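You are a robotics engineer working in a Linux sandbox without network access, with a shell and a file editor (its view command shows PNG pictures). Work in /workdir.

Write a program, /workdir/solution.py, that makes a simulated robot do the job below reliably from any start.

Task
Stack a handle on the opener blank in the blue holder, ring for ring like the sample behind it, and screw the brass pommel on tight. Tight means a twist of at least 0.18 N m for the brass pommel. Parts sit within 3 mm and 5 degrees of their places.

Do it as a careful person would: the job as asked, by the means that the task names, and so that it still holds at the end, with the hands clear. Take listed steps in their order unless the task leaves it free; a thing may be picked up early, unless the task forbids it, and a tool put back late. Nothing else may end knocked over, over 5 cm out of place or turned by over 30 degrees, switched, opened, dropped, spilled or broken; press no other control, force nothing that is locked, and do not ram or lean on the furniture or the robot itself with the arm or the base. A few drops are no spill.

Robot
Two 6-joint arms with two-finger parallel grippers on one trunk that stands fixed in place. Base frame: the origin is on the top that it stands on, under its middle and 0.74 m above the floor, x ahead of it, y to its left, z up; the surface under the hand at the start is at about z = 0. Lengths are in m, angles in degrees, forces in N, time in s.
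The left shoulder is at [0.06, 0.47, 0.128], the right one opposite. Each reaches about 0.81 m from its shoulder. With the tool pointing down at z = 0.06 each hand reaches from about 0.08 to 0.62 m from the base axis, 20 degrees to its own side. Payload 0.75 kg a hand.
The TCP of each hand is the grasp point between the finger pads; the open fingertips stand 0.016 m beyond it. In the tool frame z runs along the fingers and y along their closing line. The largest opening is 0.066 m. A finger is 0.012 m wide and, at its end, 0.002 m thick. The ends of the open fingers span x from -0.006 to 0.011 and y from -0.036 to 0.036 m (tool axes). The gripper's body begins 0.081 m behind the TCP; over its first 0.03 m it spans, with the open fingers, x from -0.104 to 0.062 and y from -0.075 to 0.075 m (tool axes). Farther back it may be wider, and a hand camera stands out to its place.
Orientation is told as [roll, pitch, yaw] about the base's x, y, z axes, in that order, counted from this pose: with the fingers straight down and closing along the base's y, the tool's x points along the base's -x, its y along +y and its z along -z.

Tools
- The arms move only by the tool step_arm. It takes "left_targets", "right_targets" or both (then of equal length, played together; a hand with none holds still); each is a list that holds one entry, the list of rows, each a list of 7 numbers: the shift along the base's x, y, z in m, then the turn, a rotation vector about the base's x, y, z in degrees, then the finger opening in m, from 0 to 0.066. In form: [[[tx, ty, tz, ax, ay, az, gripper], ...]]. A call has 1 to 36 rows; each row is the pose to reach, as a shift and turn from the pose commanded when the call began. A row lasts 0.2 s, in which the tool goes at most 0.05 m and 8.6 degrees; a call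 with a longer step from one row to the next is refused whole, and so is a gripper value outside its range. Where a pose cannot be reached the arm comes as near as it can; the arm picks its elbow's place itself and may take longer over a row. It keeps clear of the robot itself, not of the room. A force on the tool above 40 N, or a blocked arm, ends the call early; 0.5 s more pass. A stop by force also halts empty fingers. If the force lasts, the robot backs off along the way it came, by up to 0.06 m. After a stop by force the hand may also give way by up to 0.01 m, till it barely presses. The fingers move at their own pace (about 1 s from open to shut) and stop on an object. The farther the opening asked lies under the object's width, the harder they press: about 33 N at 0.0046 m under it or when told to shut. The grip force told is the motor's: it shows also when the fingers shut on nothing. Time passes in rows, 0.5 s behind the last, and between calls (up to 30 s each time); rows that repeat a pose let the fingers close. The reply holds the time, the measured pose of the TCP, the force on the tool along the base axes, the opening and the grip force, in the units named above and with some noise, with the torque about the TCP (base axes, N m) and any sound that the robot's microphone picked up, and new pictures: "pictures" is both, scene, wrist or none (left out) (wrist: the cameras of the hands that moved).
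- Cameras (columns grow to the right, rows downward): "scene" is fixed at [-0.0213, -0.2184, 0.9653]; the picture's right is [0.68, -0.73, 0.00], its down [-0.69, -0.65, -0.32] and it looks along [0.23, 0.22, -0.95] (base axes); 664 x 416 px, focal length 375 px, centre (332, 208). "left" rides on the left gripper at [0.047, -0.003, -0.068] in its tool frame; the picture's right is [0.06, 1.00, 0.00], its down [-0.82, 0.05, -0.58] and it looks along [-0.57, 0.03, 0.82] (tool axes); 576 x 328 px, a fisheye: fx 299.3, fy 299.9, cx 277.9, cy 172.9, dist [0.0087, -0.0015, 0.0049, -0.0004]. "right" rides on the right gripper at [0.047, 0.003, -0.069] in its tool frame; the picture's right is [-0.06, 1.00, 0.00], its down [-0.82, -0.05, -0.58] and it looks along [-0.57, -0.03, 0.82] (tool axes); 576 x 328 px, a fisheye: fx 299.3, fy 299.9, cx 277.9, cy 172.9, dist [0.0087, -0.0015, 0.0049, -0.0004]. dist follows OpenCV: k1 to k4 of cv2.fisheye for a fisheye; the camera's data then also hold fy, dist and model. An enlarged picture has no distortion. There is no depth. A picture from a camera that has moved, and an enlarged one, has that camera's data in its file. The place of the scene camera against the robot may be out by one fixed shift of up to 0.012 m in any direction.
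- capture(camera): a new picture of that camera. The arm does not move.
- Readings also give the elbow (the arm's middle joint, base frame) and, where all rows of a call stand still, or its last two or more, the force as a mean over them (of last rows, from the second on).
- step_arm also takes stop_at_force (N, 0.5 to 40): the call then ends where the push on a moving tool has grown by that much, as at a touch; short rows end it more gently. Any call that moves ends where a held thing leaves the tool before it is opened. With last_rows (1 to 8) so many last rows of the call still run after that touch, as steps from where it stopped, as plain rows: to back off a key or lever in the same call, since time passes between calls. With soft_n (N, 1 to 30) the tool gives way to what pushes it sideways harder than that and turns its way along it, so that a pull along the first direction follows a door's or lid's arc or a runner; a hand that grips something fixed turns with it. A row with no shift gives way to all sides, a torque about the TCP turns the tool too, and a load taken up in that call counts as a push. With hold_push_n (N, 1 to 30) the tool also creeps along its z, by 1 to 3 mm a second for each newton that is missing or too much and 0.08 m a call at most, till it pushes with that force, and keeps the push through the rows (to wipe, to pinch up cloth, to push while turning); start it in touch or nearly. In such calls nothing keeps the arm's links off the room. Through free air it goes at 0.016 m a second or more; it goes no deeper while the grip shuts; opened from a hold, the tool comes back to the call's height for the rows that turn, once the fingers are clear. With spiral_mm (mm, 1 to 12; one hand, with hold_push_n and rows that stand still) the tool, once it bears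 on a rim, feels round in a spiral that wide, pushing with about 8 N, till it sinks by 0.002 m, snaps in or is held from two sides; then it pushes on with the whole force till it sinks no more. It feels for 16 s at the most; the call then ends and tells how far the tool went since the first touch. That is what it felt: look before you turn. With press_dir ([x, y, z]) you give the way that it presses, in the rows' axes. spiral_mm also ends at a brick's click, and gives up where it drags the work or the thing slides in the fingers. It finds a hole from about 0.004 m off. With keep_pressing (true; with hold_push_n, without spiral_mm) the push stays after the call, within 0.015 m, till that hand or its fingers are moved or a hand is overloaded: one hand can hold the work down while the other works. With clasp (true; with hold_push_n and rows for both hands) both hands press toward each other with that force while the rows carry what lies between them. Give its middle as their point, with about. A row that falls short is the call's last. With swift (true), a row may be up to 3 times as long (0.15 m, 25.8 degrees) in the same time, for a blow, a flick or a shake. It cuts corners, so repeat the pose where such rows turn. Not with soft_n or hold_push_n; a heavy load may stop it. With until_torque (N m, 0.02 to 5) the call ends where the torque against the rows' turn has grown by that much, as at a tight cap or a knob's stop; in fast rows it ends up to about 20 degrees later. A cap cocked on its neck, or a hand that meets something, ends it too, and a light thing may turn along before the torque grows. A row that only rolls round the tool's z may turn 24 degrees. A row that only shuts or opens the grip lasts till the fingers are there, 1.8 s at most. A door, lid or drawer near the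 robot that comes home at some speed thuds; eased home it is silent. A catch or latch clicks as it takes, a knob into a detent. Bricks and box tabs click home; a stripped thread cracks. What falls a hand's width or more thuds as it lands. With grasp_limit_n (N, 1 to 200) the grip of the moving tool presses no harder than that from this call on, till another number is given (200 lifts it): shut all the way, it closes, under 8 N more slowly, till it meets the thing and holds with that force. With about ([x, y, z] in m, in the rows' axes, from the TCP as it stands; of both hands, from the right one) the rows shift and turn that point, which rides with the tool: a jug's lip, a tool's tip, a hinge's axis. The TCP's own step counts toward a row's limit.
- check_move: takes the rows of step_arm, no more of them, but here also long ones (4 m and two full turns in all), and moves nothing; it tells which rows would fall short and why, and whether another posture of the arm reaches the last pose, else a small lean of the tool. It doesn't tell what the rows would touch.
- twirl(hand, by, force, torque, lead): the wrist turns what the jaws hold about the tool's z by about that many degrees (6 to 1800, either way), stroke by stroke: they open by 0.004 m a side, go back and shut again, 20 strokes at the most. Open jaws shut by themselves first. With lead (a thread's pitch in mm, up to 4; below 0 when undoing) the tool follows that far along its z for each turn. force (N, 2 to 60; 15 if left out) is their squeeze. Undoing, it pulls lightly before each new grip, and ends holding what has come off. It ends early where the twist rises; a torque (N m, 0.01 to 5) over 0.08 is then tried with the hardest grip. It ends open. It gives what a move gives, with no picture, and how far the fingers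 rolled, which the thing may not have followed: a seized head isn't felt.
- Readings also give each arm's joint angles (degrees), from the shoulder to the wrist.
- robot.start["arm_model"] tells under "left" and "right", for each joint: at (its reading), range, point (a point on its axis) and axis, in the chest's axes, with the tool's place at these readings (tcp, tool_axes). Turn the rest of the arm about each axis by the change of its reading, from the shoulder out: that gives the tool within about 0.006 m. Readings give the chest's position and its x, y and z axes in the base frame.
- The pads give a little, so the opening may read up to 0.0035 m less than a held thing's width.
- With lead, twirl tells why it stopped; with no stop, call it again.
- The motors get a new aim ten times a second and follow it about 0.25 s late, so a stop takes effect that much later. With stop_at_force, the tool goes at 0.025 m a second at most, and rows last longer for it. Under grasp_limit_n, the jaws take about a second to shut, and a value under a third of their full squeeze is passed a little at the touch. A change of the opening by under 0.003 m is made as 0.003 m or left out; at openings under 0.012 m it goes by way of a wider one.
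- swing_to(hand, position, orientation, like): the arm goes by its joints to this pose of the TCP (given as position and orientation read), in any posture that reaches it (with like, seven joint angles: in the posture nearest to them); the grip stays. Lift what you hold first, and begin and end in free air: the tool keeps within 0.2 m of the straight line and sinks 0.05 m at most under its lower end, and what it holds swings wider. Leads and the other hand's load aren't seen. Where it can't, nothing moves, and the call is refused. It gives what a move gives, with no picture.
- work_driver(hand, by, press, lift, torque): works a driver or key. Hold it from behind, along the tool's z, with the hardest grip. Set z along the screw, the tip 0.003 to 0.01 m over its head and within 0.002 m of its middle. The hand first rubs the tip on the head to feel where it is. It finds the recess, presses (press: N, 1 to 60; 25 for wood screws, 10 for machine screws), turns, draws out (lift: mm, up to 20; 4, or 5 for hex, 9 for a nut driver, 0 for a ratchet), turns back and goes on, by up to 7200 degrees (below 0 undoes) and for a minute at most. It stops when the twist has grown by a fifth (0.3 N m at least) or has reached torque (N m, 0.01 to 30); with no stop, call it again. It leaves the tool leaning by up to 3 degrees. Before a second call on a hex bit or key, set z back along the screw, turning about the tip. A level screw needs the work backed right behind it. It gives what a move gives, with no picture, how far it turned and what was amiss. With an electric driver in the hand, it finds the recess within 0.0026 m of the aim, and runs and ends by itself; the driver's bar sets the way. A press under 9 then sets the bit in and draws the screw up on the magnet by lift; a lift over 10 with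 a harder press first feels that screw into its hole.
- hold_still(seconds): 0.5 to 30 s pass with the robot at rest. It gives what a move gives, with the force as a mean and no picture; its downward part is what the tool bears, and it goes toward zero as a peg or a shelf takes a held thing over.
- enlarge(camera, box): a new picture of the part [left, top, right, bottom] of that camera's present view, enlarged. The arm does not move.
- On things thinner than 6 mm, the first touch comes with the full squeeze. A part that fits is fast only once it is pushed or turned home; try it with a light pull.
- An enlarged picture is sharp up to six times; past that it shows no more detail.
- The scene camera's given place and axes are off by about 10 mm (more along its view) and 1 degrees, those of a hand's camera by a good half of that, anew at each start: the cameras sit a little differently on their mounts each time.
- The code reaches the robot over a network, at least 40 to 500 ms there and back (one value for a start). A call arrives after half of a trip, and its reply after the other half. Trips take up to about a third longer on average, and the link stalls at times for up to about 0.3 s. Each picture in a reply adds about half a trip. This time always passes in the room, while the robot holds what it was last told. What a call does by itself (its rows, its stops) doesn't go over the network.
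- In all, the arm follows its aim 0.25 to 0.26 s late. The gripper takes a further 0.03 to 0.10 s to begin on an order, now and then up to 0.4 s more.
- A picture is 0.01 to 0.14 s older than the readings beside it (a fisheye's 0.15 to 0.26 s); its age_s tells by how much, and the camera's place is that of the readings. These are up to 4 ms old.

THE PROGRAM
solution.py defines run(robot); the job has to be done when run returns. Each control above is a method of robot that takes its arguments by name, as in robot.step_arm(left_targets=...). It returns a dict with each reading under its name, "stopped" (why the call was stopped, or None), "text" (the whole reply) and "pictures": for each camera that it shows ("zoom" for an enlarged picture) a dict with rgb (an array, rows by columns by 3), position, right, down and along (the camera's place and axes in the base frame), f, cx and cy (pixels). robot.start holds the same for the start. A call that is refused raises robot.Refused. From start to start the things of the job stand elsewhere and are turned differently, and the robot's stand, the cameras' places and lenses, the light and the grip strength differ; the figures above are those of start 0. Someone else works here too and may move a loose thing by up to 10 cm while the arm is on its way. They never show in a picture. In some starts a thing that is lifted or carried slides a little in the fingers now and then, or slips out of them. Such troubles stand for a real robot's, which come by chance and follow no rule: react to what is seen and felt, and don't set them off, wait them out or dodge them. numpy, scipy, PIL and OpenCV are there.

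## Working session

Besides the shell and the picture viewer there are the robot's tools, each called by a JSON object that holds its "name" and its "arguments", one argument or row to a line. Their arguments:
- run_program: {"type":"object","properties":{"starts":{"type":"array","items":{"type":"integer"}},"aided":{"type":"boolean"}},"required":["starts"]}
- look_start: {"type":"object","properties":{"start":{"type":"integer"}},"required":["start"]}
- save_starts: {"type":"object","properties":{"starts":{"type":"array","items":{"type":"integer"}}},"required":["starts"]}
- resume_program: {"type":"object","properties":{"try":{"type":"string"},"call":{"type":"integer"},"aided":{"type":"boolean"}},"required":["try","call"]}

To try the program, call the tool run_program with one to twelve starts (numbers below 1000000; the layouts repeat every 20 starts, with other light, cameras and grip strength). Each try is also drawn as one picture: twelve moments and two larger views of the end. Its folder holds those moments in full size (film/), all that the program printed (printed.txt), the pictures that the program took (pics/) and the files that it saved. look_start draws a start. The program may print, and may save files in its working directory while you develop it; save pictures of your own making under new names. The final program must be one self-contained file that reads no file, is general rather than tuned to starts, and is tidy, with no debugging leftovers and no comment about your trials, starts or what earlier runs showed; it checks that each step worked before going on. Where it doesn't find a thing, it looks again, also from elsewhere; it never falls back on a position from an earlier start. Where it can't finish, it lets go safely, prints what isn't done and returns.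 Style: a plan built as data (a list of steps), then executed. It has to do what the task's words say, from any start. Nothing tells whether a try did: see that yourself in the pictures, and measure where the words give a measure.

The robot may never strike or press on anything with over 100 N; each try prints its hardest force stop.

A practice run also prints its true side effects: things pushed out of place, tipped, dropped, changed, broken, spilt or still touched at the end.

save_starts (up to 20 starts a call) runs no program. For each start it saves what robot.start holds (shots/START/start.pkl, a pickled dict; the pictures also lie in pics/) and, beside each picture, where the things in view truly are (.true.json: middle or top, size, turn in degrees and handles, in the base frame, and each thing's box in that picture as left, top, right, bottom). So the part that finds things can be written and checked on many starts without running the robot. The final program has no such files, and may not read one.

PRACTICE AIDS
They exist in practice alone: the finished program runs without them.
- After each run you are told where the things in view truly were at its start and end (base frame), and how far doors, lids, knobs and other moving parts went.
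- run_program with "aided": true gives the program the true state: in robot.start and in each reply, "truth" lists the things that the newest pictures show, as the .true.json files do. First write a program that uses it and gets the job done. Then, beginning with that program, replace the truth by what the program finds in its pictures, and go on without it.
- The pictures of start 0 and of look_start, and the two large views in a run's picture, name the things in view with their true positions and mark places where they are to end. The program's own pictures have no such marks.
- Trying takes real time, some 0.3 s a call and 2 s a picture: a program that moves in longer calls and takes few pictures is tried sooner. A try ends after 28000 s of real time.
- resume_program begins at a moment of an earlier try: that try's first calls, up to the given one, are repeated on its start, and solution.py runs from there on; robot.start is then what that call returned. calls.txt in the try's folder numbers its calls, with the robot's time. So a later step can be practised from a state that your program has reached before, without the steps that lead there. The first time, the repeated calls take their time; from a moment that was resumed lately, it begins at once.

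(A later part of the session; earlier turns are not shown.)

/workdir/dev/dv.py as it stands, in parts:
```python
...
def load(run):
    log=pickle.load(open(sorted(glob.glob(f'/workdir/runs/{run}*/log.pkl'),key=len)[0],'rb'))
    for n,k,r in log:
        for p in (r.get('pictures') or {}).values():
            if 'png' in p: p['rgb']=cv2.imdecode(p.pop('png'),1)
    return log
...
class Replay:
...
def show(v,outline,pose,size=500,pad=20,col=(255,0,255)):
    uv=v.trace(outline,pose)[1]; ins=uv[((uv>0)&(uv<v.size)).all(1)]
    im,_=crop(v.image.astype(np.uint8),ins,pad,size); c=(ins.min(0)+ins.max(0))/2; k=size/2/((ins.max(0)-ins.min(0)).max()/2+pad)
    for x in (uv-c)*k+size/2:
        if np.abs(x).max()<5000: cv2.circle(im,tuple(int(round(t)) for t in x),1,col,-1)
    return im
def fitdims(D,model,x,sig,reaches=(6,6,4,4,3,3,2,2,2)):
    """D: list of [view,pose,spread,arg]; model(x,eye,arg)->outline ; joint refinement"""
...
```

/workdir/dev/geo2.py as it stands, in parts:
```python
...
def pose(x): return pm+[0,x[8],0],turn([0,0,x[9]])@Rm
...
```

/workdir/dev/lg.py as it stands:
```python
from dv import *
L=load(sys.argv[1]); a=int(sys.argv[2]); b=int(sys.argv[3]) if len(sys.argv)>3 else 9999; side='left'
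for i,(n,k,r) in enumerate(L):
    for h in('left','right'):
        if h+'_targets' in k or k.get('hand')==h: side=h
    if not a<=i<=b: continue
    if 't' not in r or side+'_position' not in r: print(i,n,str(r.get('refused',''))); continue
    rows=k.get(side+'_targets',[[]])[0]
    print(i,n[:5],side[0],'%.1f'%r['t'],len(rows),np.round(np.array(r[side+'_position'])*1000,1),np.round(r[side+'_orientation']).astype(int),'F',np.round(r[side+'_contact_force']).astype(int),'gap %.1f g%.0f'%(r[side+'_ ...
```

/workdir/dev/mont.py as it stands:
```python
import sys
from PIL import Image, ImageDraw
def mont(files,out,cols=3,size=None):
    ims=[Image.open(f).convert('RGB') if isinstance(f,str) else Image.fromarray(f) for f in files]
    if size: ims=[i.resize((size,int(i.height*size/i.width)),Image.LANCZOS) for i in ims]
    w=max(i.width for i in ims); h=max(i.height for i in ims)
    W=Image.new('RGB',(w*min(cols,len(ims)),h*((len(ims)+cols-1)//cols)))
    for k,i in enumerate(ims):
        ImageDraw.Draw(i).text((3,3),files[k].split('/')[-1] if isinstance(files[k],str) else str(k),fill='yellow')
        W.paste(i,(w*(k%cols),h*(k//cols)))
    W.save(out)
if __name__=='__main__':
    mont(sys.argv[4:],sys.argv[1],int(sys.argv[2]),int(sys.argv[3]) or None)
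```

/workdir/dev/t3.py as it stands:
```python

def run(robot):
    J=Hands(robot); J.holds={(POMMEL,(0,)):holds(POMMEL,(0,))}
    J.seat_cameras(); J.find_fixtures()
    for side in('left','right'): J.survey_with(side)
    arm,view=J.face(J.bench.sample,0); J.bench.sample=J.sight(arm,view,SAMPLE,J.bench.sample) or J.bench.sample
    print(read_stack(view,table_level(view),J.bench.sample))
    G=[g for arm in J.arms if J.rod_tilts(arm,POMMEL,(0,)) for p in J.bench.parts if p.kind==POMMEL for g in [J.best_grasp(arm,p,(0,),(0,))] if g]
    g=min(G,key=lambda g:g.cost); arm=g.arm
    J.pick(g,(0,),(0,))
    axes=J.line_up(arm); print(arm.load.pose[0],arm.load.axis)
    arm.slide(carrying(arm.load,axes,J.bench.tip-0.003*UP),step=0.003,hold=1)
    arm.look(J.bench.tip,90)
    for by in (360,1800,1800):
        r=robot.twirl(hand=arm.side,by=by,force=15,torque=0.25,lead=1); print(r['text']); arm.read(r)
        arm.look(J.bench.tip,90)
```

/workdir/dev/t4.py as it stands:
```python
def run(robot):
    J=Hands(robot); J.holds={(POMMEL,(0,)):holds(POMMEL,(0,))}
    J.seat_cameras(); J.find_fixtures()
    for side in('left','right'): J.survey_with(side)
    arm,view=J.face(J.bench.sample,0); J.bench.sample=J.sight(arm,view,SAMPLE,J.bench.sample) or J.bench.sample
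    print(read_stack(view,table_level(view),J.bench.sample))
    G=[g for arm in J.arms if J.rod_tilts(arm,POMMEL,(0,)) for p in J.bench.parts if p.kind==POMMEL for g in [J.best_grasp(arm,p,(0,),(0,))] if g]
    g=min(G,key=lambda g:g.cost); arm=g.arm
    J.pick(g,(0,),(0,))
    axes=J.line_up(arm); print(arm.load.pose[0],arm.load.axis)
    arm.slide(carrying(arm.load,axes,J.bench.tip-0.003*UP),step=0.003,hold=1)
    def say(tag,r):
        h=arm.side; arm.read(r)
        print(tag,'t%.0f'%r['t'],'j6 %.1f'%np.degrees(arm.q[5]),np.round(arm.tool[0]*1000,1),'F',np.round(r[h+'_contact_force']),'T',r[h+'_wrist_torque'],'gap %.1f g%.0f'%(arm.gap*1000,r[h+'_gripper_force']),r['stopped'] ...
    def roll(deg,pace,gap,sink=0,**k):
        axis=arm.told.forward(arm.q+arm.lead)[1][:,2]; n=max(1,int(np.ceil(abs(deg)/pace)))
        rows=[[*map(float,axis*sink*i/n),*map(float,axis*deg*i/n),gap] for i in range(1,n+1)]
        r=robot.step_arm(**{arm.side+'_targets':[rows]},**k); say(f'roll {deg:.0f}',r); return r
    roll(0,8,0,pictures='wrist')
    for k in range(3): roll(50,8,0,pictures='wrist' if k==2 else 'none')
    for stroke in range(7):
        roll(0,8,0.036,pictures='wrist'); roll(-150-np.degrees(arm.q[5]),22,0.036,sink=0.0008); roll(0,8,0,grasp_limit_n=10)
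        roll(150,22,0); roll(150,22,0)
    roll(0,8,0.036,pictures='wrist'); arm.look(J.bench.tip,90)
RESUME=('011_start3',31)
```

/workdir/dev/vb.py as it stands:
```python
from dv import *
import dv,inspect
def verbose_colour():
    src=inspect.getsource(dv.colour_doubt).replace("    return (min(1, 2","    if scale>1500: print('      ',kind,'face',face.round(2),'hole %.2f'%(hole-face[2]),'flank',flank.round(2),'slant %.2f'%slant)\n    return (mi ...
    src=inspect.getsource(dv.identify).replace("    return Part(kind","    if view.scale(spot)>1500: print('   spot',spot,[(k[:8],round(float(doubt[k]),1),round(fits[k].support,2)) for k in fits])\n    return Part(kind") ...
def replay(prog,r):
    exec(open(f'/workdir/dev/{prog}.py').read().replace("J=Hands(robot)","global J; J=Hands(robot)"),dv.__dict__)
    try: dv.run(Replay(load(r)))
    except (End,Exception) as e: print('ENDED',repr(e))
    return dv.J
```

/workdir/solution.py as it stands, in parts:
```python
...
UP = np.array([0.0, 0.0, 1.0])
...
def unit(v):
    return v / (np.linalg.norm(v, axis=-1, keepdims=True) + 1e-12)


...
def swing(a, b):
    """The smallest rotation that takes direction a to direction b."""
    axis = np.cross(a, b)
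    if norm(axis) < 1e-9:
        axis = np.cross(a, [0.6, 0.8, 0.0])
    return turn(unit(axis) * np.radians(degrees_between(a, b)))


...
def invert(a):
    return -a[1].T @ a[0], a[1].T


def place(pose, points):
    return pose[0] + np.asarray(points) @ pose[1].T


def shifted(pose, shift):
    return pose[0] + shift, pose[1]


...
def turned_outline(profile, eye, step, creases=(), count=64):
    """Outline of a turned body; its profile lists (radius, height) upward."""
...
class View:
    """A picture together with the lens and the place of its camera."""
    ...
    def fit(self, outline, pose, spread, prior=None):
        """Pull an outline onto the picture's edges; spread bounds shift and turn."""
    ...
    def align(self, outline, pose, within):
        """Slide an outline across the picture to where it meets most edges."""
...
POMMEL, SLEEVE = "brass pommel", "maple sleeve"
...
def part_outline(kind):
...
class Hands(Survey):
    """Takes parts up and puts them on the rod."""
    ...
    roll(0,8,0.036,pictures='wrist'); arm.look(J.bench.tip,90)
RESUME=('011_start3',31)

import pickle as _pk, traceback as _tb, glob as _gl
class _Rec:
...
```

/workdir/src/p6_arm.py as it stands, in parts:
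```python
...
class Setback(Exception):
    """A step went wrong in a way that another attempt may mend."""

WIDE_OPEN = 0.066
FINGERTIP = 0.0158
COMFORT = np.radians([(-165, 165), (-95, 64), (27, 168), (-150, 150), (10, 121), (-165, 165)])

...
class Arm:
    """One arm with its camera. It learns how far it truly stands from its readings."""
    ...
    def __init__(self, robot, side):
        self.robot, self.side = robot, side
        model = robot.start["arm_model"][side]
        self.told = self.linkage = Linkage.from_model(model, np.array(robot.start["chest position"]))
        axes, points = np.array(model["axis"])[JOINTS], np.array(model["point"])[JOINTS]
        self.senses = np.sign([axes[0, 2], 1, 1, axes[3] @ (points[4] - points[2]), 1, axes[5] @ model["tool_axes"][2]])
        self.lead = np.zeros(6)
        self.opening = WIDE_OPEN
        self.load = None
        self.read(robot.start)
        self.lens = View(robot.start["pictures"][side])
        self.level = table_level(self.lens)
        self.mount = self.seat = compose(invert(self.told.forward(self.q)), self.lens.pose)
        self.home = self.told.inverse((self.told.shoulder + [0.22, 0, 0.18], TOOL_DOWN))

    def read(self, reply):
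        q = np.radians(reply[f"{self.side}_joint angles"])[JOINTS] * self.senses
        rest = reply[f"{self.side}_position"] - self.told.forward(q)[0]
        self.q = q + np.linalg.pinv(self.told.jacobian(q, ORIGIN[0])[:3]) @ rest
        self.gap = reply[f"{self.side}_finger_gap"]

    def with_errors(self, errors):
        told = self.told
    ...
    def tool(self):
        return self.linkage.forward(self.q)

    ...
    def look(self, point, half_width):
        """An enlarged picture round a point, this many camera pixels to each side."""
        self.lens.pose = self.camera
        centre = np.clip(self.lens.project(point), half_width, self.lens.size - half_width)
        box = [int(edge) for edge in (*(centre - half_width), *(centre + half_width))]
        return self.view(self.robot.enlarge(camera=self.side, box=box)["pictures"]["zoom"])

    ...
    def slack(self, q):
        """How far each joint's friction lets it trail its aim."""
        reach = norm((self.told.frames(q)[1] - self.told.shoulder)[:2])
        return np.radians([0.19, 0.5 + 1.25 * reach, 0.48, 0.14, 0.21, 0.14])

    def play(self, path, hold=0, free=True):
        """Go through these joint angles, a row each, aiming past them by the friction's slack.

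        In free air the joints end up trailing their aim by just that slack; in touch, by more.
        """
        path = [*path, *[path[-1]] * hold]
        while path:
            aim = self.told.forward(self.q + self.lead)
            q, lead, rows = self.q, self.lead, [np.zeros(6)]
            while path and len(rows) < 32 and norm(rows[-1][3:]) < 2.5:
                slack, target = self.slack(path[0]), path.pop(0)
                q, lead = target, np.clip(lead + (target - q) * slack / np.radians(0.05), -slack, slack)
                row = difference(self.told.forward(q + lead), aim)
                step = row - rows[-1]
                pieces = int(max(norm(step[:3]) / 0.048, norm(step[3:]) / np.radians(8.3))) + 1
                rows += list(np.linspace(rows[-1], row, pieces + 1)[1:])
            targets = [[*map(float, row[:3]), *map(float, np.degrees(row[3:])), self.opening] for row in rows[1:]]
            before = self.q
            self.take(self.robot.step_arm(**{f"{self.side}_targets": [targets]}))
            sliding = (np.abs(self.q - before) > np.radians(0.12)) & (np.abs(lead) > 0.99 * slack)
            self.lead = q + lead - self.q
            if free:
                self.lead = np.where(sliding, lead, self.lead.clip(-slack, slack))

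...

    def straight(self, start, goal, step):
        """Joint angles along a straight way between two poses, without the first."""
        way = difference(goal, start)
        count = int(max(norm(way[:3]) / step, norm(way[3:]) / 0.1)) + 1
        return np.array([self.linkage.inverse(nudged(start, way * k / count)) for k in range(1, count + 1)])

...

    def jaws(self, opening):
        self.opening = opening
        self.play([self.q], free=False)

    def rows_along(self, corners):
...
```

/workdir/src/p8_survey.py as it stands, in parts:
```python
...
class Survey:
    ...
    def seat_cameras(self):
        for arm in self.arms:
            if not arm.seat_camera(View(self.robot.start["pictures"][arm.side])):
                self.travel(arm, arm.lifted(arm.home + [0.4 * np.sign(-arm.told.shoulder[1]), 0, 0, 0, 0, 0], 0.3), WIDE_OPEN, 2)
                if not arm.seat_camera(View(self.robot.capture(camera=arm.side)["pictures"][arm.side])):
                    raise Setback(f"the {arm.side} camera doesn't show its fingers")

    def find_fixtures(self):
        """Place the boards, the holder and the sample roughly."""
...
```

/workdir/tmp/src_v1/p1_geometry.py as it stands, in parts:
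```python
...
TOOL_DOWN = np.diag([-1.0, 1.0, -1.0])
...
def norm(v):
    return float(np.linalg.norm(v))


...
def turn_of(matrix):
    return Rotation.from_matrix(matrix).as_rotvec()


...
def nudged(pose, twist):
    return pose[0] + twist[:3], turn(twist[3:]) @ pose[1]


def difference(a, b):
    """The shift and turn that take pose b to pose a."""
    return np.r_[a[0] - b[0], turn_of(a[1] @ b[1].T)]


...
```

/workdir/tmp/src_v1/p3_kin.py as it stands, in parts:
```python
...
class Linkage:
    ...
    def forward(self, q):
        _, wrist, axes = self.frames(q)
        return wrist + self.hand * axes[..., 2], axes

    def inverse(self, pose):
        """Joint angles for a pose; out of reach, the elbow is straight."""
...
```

```bash
cd /workdir; cat > dev/c1.py <<'E'
from dv import *
L=load(sys.argv[1]); h=sys.argv[2]; A=Arm(Replay(L),h); print(L[0][2][h+'_orientation'],L[0][2][h+'_position'],L[0][2][h+'_contact_force'])
D=[]; acc=(np.zeros(3),np.eye(3)); c0=A.told.forward(A.q)
for i,(n,k,r) in enumerate(L):
    if n=='step_arm' and h+'_targets' in k:
        row=np.array(k[h+'_targets'][0][-1]); acc=nudged(acc,np.r_[row[:3],np.radians(row[3:6])]); A.read(r); D.append((i,acc,A.q,r[h+'_contact_force'],np.round(row[3:6])))
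def res(x):
    c=nudged(c0,x); return np.concatenate([(((A.told.inverse((c[0]+a[0],a[1]@c[1]))-q+np.pi)%(2*np.pi)-np.pi)/A.slack(q)) for i,a,q,F,_ in D])
x=least_squares(res,np.zeros(6)).x; c=nudged(c0,x); print(x[:3]*1000,np.degrees(x[3:]),np.degrees(turn_of(c[1]@TOOL_DOWN.T)))
R=res(x).reshape(-1,6)
for (i,a,q,F,w),r in zip(D,R): print(i,'q',np.degrees(q).round(1),'cmd-q',(np.degrees(r*A.slack(q))).round(2),'F',F,w)
E
python3 dev/c1.py 012_start3 right | head -48
```

```text
[-0.7, 0.5, 0.1] [0.3359, -0.1129, 0.2694] [0.3, -0.8, -0.8]
[-1.6262 -1.4442  9.0914] [ 0.9841 -0.7388  0.2154] [ 0.3058 -0.2162  0.3176]
2 q [ -1.3 -24.1  97.1   0.9 106.8  -0.9] cmd-q [-0.19 -1.12  0.1   0.17 -0.07 -0.47] F [5.8, -0.2, 6.2] [ 1. -1. -0.]
11 q [ 58.4 -30.7 108.7  -0.1 101.4  56.9] cmd-q [ 0.45 -0.98  0.04 -0.17 -0.17  0.1 ] F [3.2, 4.0, 3.5] [0. 0. 2.]
13 q [59.5 -6.4 89.7 -1.5 99.   1.2] cmd-q [ 0.14  0.02 -0.8  -0.17 -0.14 -0.44] F [-3.0, -5.4, -3.8] [-4.  1. 57.]
15 q [ 28.6 -24.4 120.6  -1.6  85.3 -46. ] cmd-q [-0.08 -1.23  0.16  0.07 -0.29 -0.62] F [4.8, 3.3, 2.7] [ 0.  1. 17.]
17 q [ 47.7  -6.9 103.1 -26.8  67.2  53.5] cmd-q [ 0.05 -0.11 -0.85 -0.23 -0.02 -0.21] F [-3.8, -5.8, -4.1] [ 19. -29. -72.]
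19 q [ 22.6 -17.8 142.5  -1.4  57.3 -37.6] cmd-q [-0.33 -1.25  0.25  0.26 -0.17 -0.61] F [6.5, 3.3, 0.9] [-14.  31.  58.]
21 q [ 24.  -10.7 145.   -2.2  47.5 -36.6] cmd-q [ 0.21  0.26  0.28 -0.23 -0.31 -0.01] F [1.5, -1.1, 3.5] [-1.  1.  1.]
22 q [ 24.1 -10.2 145.2  -2.3  46.9 -36.6] cmd-q [ 0.12  0.15  0.28 -0.19 -0.23 -0.02] F [2.1, 0.0, 4.4] [0. 0. 0.]
23 q [ 24.  -10.2 145.3  -2.2  46.7 -36.6] cmd-q [ 0.16  0.16  0.18 -0.26 -0.04 -0.02] F [3.0, 0.5, 12.2] [ 0. -0. -0.]
24 q [ 24.1 -15.3 142.7  -2.4  54.3 -36.8] cmd-q [ 0.08 -1.23 -0.91 -0.05  0.24  0.22] F [0.1, -0.5, -6.5] [ 1. -2. -0.]
25 q [ 57.2  19.1  59.4  -2.5 104.1  -0.7] cmd-q [ 0.35 -0.03 -1.19 -0.18  0.42  0.07] F [-6.4, -9.7, -6.8] [-1. -0. -5.]
27 q [59.4 17.9 68.5 -6.2 96.   0.8] cmd-q [ 0.14 -2.45  0.15 -0.26 -0.21  0.2 ] F [6.0, 9.5, 3.8] [-0. -4.  0.]
28 q [59.1 17.9 68.4 -6.4 96.1  1.3] cmd-q [-0.24 -2.37 -0.95  0.16  0.13 -0.13] F [1.2, 2.8, -3.5] [ 1. -0. -1.]
29 q [58.8 17.9 68.2 -5.7 96.1  0.7] cmd-q [ 0.04 -2.36 -0.7  -0.13 -0.18 -0.14] F [0.9, 2.2, -3.4] [0. 0. 1.]
30 q [59.4 17.8 68.9 -6.3 95.6  1.2] cmd-q [ 0.16 -2.26 -0.14 -0.11  0.19 -0.11] F [6.5, 10.8, 3.0] [-1.  0.  0.]
31 q [59.1 17.6 69.9 -6.2 94.8  1.1] cmd-q [-0.21 -2.36  0.02  0.39 -0.03 -0.43] F [5.9, 10.5, 3.0] [ 0.  0. -0.]
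32 q [59.  17.4 70.1 -6.2 94.7  1.1] cmd-q [-0.15 -2.14 -0.24  0.37  0.01 -0.43] F [3.0, 6.5, 1.3] [ 0. -0. -0.]
33 q [59.3 17.3 70.2 -6.9 95.2 50.8] cmd-q [ 0.19 -1.64 -0.81 -0.14  0.26  0.29] F [0.2, -1.1, -3.1] [  4.  -4. -50.]
34 q [ 59.9  17.3  69.3  -8.1  96.5 101.1] cmd-q [-0.   -0.94 -0.83  0.1   0.1   0.27] F [-3.0, -7.3, -4.8] [  4.  -4. -50.]
35 q [ 60.   17.3  68.5  -8.5  97.4 151.3] cmd-q [ 0.16 -0.55 -0.57 -0.14 -0.16  0.25] F [-5.4, -8.6, -5.2] [  5.  -5. -50.]
36 q [ 60.   17.3  68.5  -8.5  97.5 151.4] cmd-q [ 0.12 -0.58 -0.49 -0.11 -0.21  0.15] F [-2.9, -5.8, -3.3] [ 0. -0. -0.]
37 q [  60.2   18.1   67.3   -8.9   98.3 -149.3] cmd-q [ 0.08 -0.83  0.15  0.01 -0.33 -0.5 ] F [2.6, 3.0, 3.7] [-30.  33. 298.]
38 q [  60.2   18.1   67.7   -8.8   97.9 -149.7] cmd-q [ 0.04 -0.87 -0.25 -0.11  0.09 -0.1 ] F [2.4, 4.0, 2.7] [ 0. -0. -0.]
39 q [60.  18.1 67.1 -8.4 99.  -0.7] cmd-q [-0.07 -0.28 -0.65  0.15  0.04  0.64] F [-5.9, -8.4, -5.5] [  15.  -18. -148.]
40 q [ 59.9  18.4  66.8  -8.   99.4 149.3] cmd-q [-0.04 -0.26 -0.76  0.05  0.1   0.54] F [-4.5, -7.9, -4.5] [  13.  -19. -148.]
41 q [ 59.9  18.4  66.7  -8.   99.6 149.7] cmd-q [-0.05 -0.24 -0.66  0.04 -0.11  0.14] F [0.1, -2.2, -0.2] [ 0. -0. -0.]
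42 q [  59.7   19.    66.    -8.   100.2 -149.4] cmd-q [ 0.09 -0.63 -0.18 -0.07 -0.3  -0.45] F [-1.7, -3.8, -1.3] [-23.  38. 296.]
43 q [  59.8   19.1   66.    -7.9  100.  -149.7] cmd-q [ 0.07 -0.68 -0.16 -0.13 -0.11 -0.15] F [-2.6, -3.9, -2.0] [ 0. -0. -0.]
44 q [ 59.6  19.3  65.7  -7.4 100.9  -0.6] cmd-q [-0.1  -0.34 -0.66  0.12 -0.06  0.49] F [-3.5, -4.9, -2.9] [  11.  -20. -148.]
45 q [ 59.4  19.7  64.8  -6.9 101.8 149.6] cmd-q [-0.01 -0.29 -0.58 -0.14 -0.1   0.19] F [-3.7, -6.5, -3.0] [   9.  -21. -148.]
46 q [ 59.4  19.8  64.8  -6.9 101.8 149.9] cmd-q [-0.01 -0.31 -0.55 -0.15 -0.05 -0.11] F [-1.5, -2.9, -1.0] [ 0. -0. -0.]
47 q [  59.2   20.2   64.3   -6.9  102.4 -149.4] cmd-q [ 0.11 -0.37 -0.48 -0.07 -0.17 -0.75] F [-3.5, -7.5, -3.9] [-14.  42. 297.]
48 q [  59.3   20.3   64.2   -6.9  102.3 -149.9] cmd-q [ 0.04 -0.47 -0.35 -0.05 -0.04 -0.25] F [-0.4, -1.1, 0.8] [ 0. -0. -0.]
49 q [ 59.   20.7  63.8  -6.2 102.9  -1. ] cmd-q [ 0.02 -0.53 -0.48 -0.1  -0.02  0.67] F [-3.4, -6.4, -3.2] [   6.  -22. -148.]
50 q [ 58.8  21.2  62.9  -5.7 104.  148.8] cmd-q [-0.07 -0.38 -0.56  0.06 -0.12  0.69] F [-5.8, -9.5, -5.2] [   4.  -22. -148.]
51 q [ 58.8  21.2  62.8  -5.7 104.2 149.4] cmd-q [-0.08 -0.4  -0.46  0.05 -0.31  0.09] F [-2.1, -5.3, -3.4] [ 0. -0. -0.]
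52 q [  58.7   21.9   61.9   -5.9  104.5 -149.5] cmd-q [ 0.08 -0.77  0.12  0.03 -0.19 -0.38] F [1.1, 2.3, 2.3] [ -3.  47. 296.]
53 q [  58.7   21.9   61.9   -5.7  104.5 -149.7] cmd-q [ 0.11 -0.79  0.1  -0.16 -0.19 -0.18] F [-1.8, -2.2, -0.4] [ 0. -0. -0.]
54 q [ 58.5  22.   61.8  -5.  105.1  -0.8] cmd-q [-0.06 -0.49 -0.42  0.02 -0.06  0.73] F [-0.7, -0.5, 0.3] [   1.  -24. -148.]
55 q [ 58.3  22.3  61.4  -4.6 105.8 149.3] cmd-q [-0.12 -0.29 -0.76  0.06  0.07  0.52] F [-5.6, -8.8, -4.8] [  -1.  -24. -148.]
56 q [ 58.3  22.3  61.3  -4.6 106.  149.5] cmd-q [-0.11 -0.3  -0.68  0.06 -0.15  0.32] F [-4.4, -6.4, -4.6] [-0. -0. -0.]
57 q [  58.2   22.9   60.4   -4.7  106.6 -148.7] cmd-q [ 0.07 -0.63 -0.04 -0.02 -0.3  -0.96] F [-0.7, -3.0, -0.8] [  6.  51. 295.]
58 q [  58.3   23.    60.4   -4.8  106.6 -149.5] cmd-q [ 0.   -0.69 -0.06  0.09 -0.38 -0.16] F [-4.8, -6.6, -2.9] [-0. -0. -0.]
59 q [ 58.2  23.3  60.1  -4.5 107.3  -0.4] cmd-q [-0.07 -0.3  -0.73  0.06  0.16  0.67] F [-4.7, -7.8, -4.5] [  -3.  -27. -148.]
60 q [ 58.   23.7  59.5  -4.2 108.  149.9] cmd-q [-0.12 -0.35 -0.58  0.22 -0.03  0.29] F [-1.9, -3.0, -0.7] [  -5.  -27. -147.]
61 q [ 58.1  23.7  59.4  -4.2 107.9 150.3] cmd-q [-0.12 -0.36 -0.55  0.22  0.   -0.11] F [-5.0, -7.5, -4.1] [-0. -0. -0.]
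```

```bash
cd /workdir; python3 - <<'E'
def sub(f,a,b,n=1):
    s=open(f).read(); assert s.count(a)>=1,(f,a); open(f,'w').write(s.replace(a,b))
f='src/p6_arm.py'
s=open(f).read()
a=s.index('    def play('); b=s.index('    def straight(')
s=s[:a]+'''    def anchor(self):
        """Have the arm aim at just where it stands, so that its aim is known exactly."""
        position, axes = self.aim = self.told.forward(self.q)
        angles = Rotation.from_matrix(axes @ TOOL_DOWN).as_euler("xyz", degrees=True)
        like = np.insert(np.degrees(self.q * self.senses), 2, 0)
        self.lead = np.zeros(6)
        self.take(self.robot.swing_to(hand=self.side, position=position.tolist(), orientation=angles.tolist(),
                                      like=like.tolist()))

    def send(self, rows, **limits):
        """Play rows of shifts and turns that count from the present aim."""
        targets = [[*map(float, row[:3]), *map(float, np.degrees(row[3:])), self.opening] for row in rows]
        reply = self.robot.step_arm(**{f"{self.side}_targets": [targets]}, **limits)
        self.aim = nudged(self.aim, rows[-1])
        self.take(reply)

    def take(self, reply):
        self.read(reply)
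        if reply["stopped"]:
            self.aim, self.lead = self.told.forward(self.q), np.zeros(6)
            raise Halt(reply["stopped"])
        if self.load is not None and self.gap < 0.02:
            raise Setback(f"the {self.load.kind} has left the fingers")

    def play(self, path, hold=0, free=True):
        """Go through these joint angles, a row each, aiming past them by the joints' sag and slack.

        In free air the joints end up trailing their aim by just that much; in touch, by more.
        """
        path = [*path, *[path[-1]] * hold]
        while path:
            sag = self.told.inverse(self.aim) - self.q - self.lead
            q, lead, rows = self.q, self.lead, [np.zeros(6)]
            while path and len(rows) < 32 and norm(rows[-1][3:]) < 2.5:
                slack, target = self.slack(path[0]), path.pop(0)
                q, lead = target, np.clip(lead + (target - q) * slack / np.radians(0.05), -slack, slack)
                row = difference(self.told.forward(q + lead + sag), self.aim)
                step = row - rows[-1]
                pieces = int(max(norm(step[:3]) / 0.048, norm(step[3:]) / np.radians(8.3))) + 1
                rows += list(np.linspace(rows[-1], row, pieces + 1)[1:])
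            before = self.q
            self.send(rows[1:])
            sliding = (np.abs(self.q - before) > np.radians(0.12)) & (np.abs(lead) > 0.99 * slack)
            self.lead = q + lead - self.q
            if free:
                self.lead = np.where(sliding, lead, self.lead.clip(-slack, slack))

    def roll(self, angle, pace_deg, **limits):
        """Turn the last joint alone, by at most this much a row."""
        count = int(np.degrees(abs(angle)) / pace_deg) + 1
        self.send(np.linspace(np.zeros(6), np.r_[0, 0, 0, angle * self.aim[1][:, 2]], count + 1)[1:], **limits)

'''+s[b:]
s=s.replace('''

WIDE_OPEN = 0.066''','''

class Halt(Setback):
    """The robot ended a move early."""


WIDE_OPEN = 0.066''')
s=s.replace('''        self.read(robot.start)
''','''        self.read(robot.start)
        self.aim = self.told.forward(self.q)
''')
s=s.replace('''        self.gap = reply[f"{self.side}_finger_gap"]
''','''        self.gap = reply[f"{self.side}_finger_gap"]
        self.twist = -float(reply[f"{self.side}_wrist_torque"] @ self.told.forward(self.q)[1][:, 2])
''')
s=s.replace('''    def jaws(self, opening):
        self.opening = opening
        self.play([self.q], free=False)
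''','''    def jaws(self, opening, **limits):
        self.opening = opening
        self.send([np.zeros(6)], **limits)
''')
open(f,'w').write(s)
sub('src/p8_survey.py','''                    raise Setback(f"the {arm.side} camera doesn't show its fingers")
''','''                    raise Setback(f"the {arm.side} camera doesn't show its fingers")
            arm.anchor()
''')
s=open('/workdir/dev/t3.py').read()
s=s[:s.index("    arm.look(J.bench.tip,90)\n    for by")]
s+='''    def say(tag,pic=False):
        r=robot.log[-1][2]; h=arm.side
        tr=robot.capture(camera=h).get('truth',[]) if pic else []
        print(tag,'t%.0f'%r['t'],'j6 %.1f'%np.degrees(arm.q[5]),np.round(arm.tool[0]*1000,1),'F',np.round(r[h+'_contact_force']),'T %.2f'%arm.twist,'gap %.1f g%.0f'%(arm.gap*1000,r[h+'_gripper_force']),[ (np.round(np.array(t['centre'])*1000,1).tolist(),t['yaw'],t.get('tilt')) for t in tr if 'pommel' in t['name']])
    def roll(deg,pace,pic=False): arm.roll(np.radians(deg),pace); say('roll %.0f'%deg,pic)
    say('on',True)
    roll(-150-np.degrees(arm.q[5]),15,True)
    for k in range(3): roll(100,15,True)
    arm.load=None
    for stroke in range(5):
        arm.jaws(0.036); say('open',True); roll(-150-np.degrees(arm.q[5]),23); arm.jaws(0,grasp_limit_n=10); say('shut')
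        roll(150,23); roll(150,23)
        if arm.gap<.02: break
    arm.jaws(0.036); say('open',True); arm.look(J.bench.tip,90)
'''
open('/workdir/dev/t4.py','w').write(s)
E
dev/build.sh dev/t4.py dev/rec.py
```

```text
1590 solution.py
```

{"name": "run_program", "arguments": {
  "starts": [3],
  "aided": true
}}

```text
start 3: the program ran to its end; ended at 63 s after 34 calls; force stops 0; side effects: op pommel is still touched; picture: runs/013_start3/film.png
truly, at the start (base frame, m): brass ferrule middle [0.221, 0.128, 0.023], turned -68.0 degrees; black spacer middle [0.248, -0.211, 0.02], turned -112.0 degrees; red spacer middle [0.188, 0.052, 0.02], turned -68.0 degrees; white spacer middle [0.258, -0.34, 0.02], turned -112.0 degrees; leather washer middle [0.253, 0.203, 0.022], turned -68.0 degrees; leather washer middle [0.205, -0.319, 0.022], turned -112.0 degrees; copper ring middle [0.145, 0.16, 0.02], turned -68.0 degrees; maple sleeve middle [0.297, -0.022, 0.01], turned 79.0 degrees; copper ring middle [0.302, -0.233, 0.02], turned -112.0 degrees; leather washer middle [0.296, 0.095, 0.022], turned -68.0 degrees; leather washer middle [0.356, -0.254, 0.022], turned -112.0 degrees; white spacer middle [0.226, -0.265, 0.02], turned -112.0 degrees; blue spacer middle [0.199, 0.182, 0.02], turned -68.0 degrees; black spacer middle [0.275, 0.149, 0.02], turned -68.0 degrees; brass pommel middle [0.254, -0.387, 0.009], turned 82.0 degrees; opener blank middle [0.3, -0.1, 0.1], turned -90.0 degrees
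truly, at the end (base frame, m): brass ferrule middle [0.221, 0.128, 0.023], turned -68.0 degrees; black spacer middle [0.248, -0.211, 0.02], turned -112.0 degrees; red spacer middle [0.188, 0.052, 0.02], turned -68.0 degrees; white spacer middle [0.258, -0.34, 0.02], turned -112.0 degrees; leather washer middle [0.253, 0.203, 0.022], turned -68.0 degrees; leather washer middle [0.205, -0.319, 0.022], turned -112.0 degrees; copper ring middle [0.145, 0.16, 0.02], turned -68.0 degrees; maple sleeve middle [0.297, -0.022, 0.01], turned 79.0 degrees; copper ring middle [0.302, -0.233, 0.02], turned -112.0 degrees; leather washer middle [0.296, 0.095, 0.022], turned -68.0 degrees; leather washer middle [0.356, -0.254, 0.022], turned -112.0 degrees; white spacer middle [0.226, -0.265, 0.02], turned -112.0 degrees; blue spacer middle [0.199, 0.182, 0.02], turned -68.0 degrees; black spacer middle [0.275, 0.149, 0.02], turned -68.0 degrees; brass pommel middle [0.297, -0.105, 0.196], turned 112.0 degrees; opener blank middle [0.298, -0.102, 0.1], turned -90.0 degrees
(np.float32(45.64376), ('brass ferrule', 'black spacer', 'red spacer', 'white spacer', 'leather washer', 'leather washer', 'copper ring', 'maple sleeve', 'copper ring', 'leather washer', 'leather washer', 'white spacer', 'blue spacer', 'black spacer', 'brass pommel'))
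[ 0.00130363 -0.00027075  0.00838265] [ 0.0058877  -0.08670845 -0.99621633]
on t60 j6 1.5 [296.6 -95.1 209.1] F [4. 8. 7.] T 0.01 gap 25.2 g24 [([300.0, -100.0, 197.0], 78.0, 5)]
Traceback (most recent call last):
  File "solution.py", line 1588, in run
    try: _run(r)
         ~~~~^^^
  File "solution.py", line 1565, in run
    roll(-150-np.degrees(arm.q[5]),15,True)
    ~~~~^^^^^^^^^^^^^^^^^^^^^^^^^^^^^^^^^^^
  File "solution.py", line 1563, in roll
    def roll(deg,pace,pic=False): arm.roll(np.radians(deg),pace); say('roll %.0f'%deg,pic)
                                  ~~~~~~~~^^^^^^^^^^^^^^^^^^^^^^
  File "solution.py", line 741, in roll
    self.send(np.linspace(np.zeros(6), np.r_[0, 0, 0, angle * self.aim[1][:, 2]], count + 1)[1:], **limits)
    ~~~~~~~~~^^^^^^^^^^^^^^^^^^^^^^^^^^^^^^^^^^^^^^^^^^^^^^^^^^^^^^^^^^^^^^^^^^^^^^^^^^^^^^^^^^^^^^^^^^^^^^
  File "solution.py", line 705, in send
    self.take(reply)
    ~~~~~~~~~^^^^^^^
  File "solution.py", line 713, in take
    raise Setback(f"the {self.load.kind} has left the fingers")
<run_path>.Setback: the brass pommel has left the fingers
```

```bash
cd /workdir; python3 dev/lg.py 013_start3 26; python3 - <<'E'
import sys; sys.path.insert(0,'/workdir/dev')
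from dv import *
L=load('013_start3'); print(L[-1][2]['text'][-700:]); print(np.round(L[-1][1]['right_targets'][0],3))
for i in (0,1,2): print(L[i][0],L[i][1],{k:v for k,v in L[i][2].items() if k.endswith(('_position','orientation','force')) or k=='t'})
E
```

```text
26 step_ r 50.6 4 [ 254.2 -390.4   51.1] [ 0  3 62] F [ 0  0 -5] gap 25.2 g24  []
27 step_ r 54.0 14 [ 303.2 -106.6  254.6] [-2  3 57] F [ -6 -10  -6] gap 25.2 g24  []
28 enlarge 
29 step_ r 55.9 5 [ 302.  -101.5  256.4] [-7  0 58] F [ 7 11  5] gap 25.2 g24  []
30 enlarge 
31 step_ r 58.4 8 [ 303.3 -103.   217.2] [-8  2 58] F [4 8 3] gap 25.2 g24  []
32 step_ r 59.9 4 [ 303.7 -103.3  209. ] [-7  2 58] F [4 8 7] gap 25.2 g24  []
33 capture 
34 step_ r 63.0 11 [ 309.3 -103.3  209. ] [   7    3 -152] F [6 6 4] gap 19.5 g23  []
]
left_contact_force: [1.2, 0.3, 0.2]
left_wrist_torque: [0.01, 0.03, 0.01]
left_finger_gap: 0.0659
left_gripper_force: 0.1
left_joint angles: [-0.3, -25.0, 0.0, 97.9, -0.2, 106.0, 0.0]
left_elbow: [-0.013, 0.47, 0.4249]
right_position: [0.3093, -0.1033, 0.209]
right_orientation: [7.2, 3.0, -151.7]
right_contact_force: [6.3, 5.8, 4.1]
right_wrist_torque: [0.2, -0.05, 0.0]
right_finger_gap: 0.0195
right_gripper_force: 23.4
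right_joint angles: [59.2, 17.5, 0.0, 70.5, -7.8, 93.1, -149.2]
right_elbow: [0.1351, -0.3442, 0.396]
right joints allow a turn about the tool's z of: [320.0, -20.0]
chest position: [-0.0, 0.0001, 0.128]
chest axes: [[1.0, 0.0, 0.0], [0.0, 1.0, -0.0001], [0.0, 0.0001, 1.0]]
[[  0.      0.      0.     -1.429   1.057  13.658   0.   ]
 [  0.      0.      0.     -2.858   2.113  27.315   0.   ]
 [  0.      0.      0.     -4.286   3.17   40.973   0.   ]
 [  0.      0.      0.     -5.715   4.226  54.63    0.   ]
 [  0.      0.      0.     -7.144   5.283  68.288   0.   ]
 [  0.      0.      0.     -8.573   6.339  81.946   0.   ]
 [  0.      0.      0.    -10.001   7.396  95.603   0.   ]
 [  0.      0.      0.    -11.43    8.452 109.261   0.   ]
 [  0.      0.      0.    -12.859   9.509 122.918   0.   ]
 [  0.      0.      0.    -14.288  10.565 136.576   0.   ]
 [  0.      0.      0.    -15.717  11.622 150.234   0.   ]]
start {} {'t': 0.0, 'left_position': [0.3269, 0.1364, 0.2701], 'left_orientation': [0.5, 0.5, -0.1], 'left_contact_force': [0.0, 0.0, 0.2], 'left_gripper_force': 0.1, 'right_position': [0.3359, -0.1129, 0.2694], 'right_orientation': [-0.7, 0.5, 0.1], 'right_contact_force': [0.3, -0.8, -0.8], 'right_gripper_force': 0.1}
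swing_to {'hand': 'left', 'position': [0.3268999625915739, 0.13640004399132988, 0.2701000721403777], 'orientation': [0.4421916431418572, 0.48095806990448764, -0.12257363929401352], 'like': [51.30088512219335, 15.491122515756766, 0.0, 61.27309685755203, 0.10042577425570992, 103.88178266141394, 51.20000000000619]} {'t': 0.9, 'left_position': [0.3269, 0.1358, 0.2684], 'left_orientation': [0.6, 0.8, -0.1], 'left_contact_force': [0.7, -0.8, 2.3], 'left_gripper_force': 0.1, 'right_position': [0.3358, -0.113, 0.2696], 'right_orientation': [-0.7, 0.5, 0.1], 'right_contact_force': [-3.1, -3.8, -4.2], 'right_gripper_force': 0.1}
swing_to {'hand': 'right', 'position': [0.3358999390094986, -0.1129000808774776, 0.2694000519045989], 'orientation': [-0.6761336996741563, 0.5253536027526572, 0.09890410040776883], 'like': [52.30178580733581, 21.721169397567, 0.0, 51.92443657784474, 0.0007554570816370794, 107.21062988747042, 52.200000000001125]} {'t': 1.9, 'left_position': [0.3269, 0.1359, 0.2681], 'left_orientation': [0.7, 0.8, -0.1], 'left_contact_force': [-0.1, 0.3, 1.6], 'left_gripper_force': 0.1, 'right_position': [0.3358, -0.1126, 0.2681], 'right_orientation': [-0.9, 0.7, 0.1], 'right_contact_force': [-0.8, 0.3, 1.5], 'right_gripper_force': 0.1}
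```

View /workdir/runs/013_start3/film/11_63s.png

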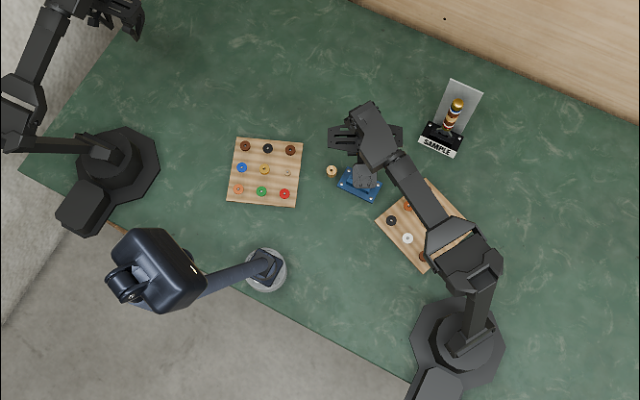

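```bash
cd /workdir; cat > dev/pm1.py <<'E'
from vb import *
import subprocess
# views of the pommel: (run, call, last reading call)
def arm_of(run):
    L=load(run); src=open(glob.glob(f'/workdir/runs/{run}/solution.py')[0]).read(); G={}
    src=src[:src.index('import pickle as _pk')].replace("J=Hands(robot)","global J; J=Hands(robot)"); import types; M=types.ModuleType('m'); sys.modules['m']=M; exec(src,M.__dict__)
    V=[]; look=M.Arm.look
    def lk(s,p,h): v=look(s,p,h); V.append((R.i,v,s.tool,s.load)); return v
    M.Arm.look=lk; R=Replay(L); R.log=L
    import io,contextlib
    with contextlib.redirect_stdout(io.StringIO()):
        try: M.run(R)
        except (End,Exception) as e: pass
    return V,M.J
D=[]
for run in('011_start2','011_start3','013_start3'):
    V,J=arm_of(run)
    for i,v,tool,ld in V:
        if i>=19:
            w=View.__new__(View); w.__dict__=dict(v.__dict__,_grain={}); 
            D.append((run,i,w.__dict__,tool,ld and ld.pose,J.bench.tip))
pickle.dump(D,open('/workdir/tmp/pm.pkl','wb')); print([(d[0],d[1]) for d in D])
E
python3 dev/pm1.py; cat > dev/pm2.py <<'E'
from dv import *
D=pickle.load(open('/workdir/tmp/pm.pkl','rb')); ims=[]; ol=part_outline(POMMEL); DD=[]
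T={'011_start2':np.array([.167,-.251,.018]),'011_start3':np.array([.254,-.387,.009]),'013_start3':np.array([.254,-.387,.009])}
for run,i,vd,tool,ld,tip in D:
    v=View.__new__(View); v.__dict__=vd; v.covered[:]=0
    free=ld is None or (run,i) in(('011_start2',38),('011_start3',34),('011_start3',36),('011_start3',38))
    if (run,i) in (('011_start2',34),('011_start2',36),('011_start2',40),('011_start3',32)) or i<20: continue
    p=(T[run],np.eye(3)) if ld is None else (tip+.003*UP,np.eye(3)) if free else (place(tool,ld[0]),swing(UP,-tool[1][:,2]))
    sg=unit(p[0]-v.pose[0]); f=max((v.fit(ol,v.align(ol,shifted(p,d*sg),.02)[0],[.01]*3+[.005]*3) for d in(-.008,-.004,0,.004,.008)),key=lambda f:f.support)
    print(run,i,free,f.support,place(invert(tool),f.pose[0])*1000)
    if f.support>.3: DD.append([v,f.pose,np.array([.01]*3+[.01]*3),None])
def model(x,eye,arg):
    R0,R1,z1,r2,r3,r4=x
    prof=[(0,-.009),(R0,-.009),(R1,z1),(r2,.004),(r3,.0065),(r4,.0082),(0,.009)]
    return turned_outline(prof,eye,.001,())
x=fitdims(DD,model,[.0128,.0128,.001,.0118,.0093,.0055],.001,reaches=(10,10,8,8,6,6,5,5))
for v,p,_,_ in DD: ims.append(show(v,lambda e:model(x,e,None),p,480,20))
mont(ims[:12],'/workdir/tmp/m.png',4,480)
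E
python3 dev/pm2.py
```

```text
[('011_start2', 19), ('011_start2', 25), ('011_start2', 27), ('011_start2', 30), ('011_start2', 34), ('011_start2', 36), ('011_start2', 38), ('011_start2', 40), ('011_start3', 20), ('011_start3', 26), ('011_start3', 32), ('011_start3', 34), ('011_start3', 36), ('011_start3', 38), ('013_start3', 20), ('013_start3', 22), ('013_start3', 28), ('013_start3', 30)]
011_start2 25 False 0.7668052202870108 [ 0.9606  0.2515 10.2617]
011_start2 27 False 0.7522246333572614 [ 0.9244  0.2558 10.2204]
011_start2 30 False 0.7770999481009863 [ 0.8971  0.2408 10.2619]
011_start2 38 True 0.7826961167974744 [ 1.94    1.5154 70.3484]
011_start3 20 True 0.7509230754033767 [-5.6137 -2.9921 49.5299]
011_start3 26 False 0.71476023606584 [1.277  0.143  9.4307]
011_start3 34 True 0.7729434070565742 [  1.512   -3.6806 -18.3263]
011_start3 36 True 0.8531773414136378 [  4.1326  -3.9359 -22.0605]
011_start3 38 True 0.8504071619141095 [  4.233   -1.483  -22.1803]
013_start3 20 True 0.0 [ 206.7318 -140.6858  132.2753]
013_start3 22 True 0.7439494966582003 [-2.011   0.1611 45.6512]
013_start3 28 False 0.7185667256797446 [1.1868 0.2974 8.471 ]
013_start3 30 False 0.724933991257326 [1.1492 0.2813 8.5092]
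dims [11.9789 11.9638  0.3927 10.7441  6.5731  4.4999] 
  sd [0.0674 0.0546 0.0846 0.0696 0.0954 0.1125] med 0.454710031002748
```

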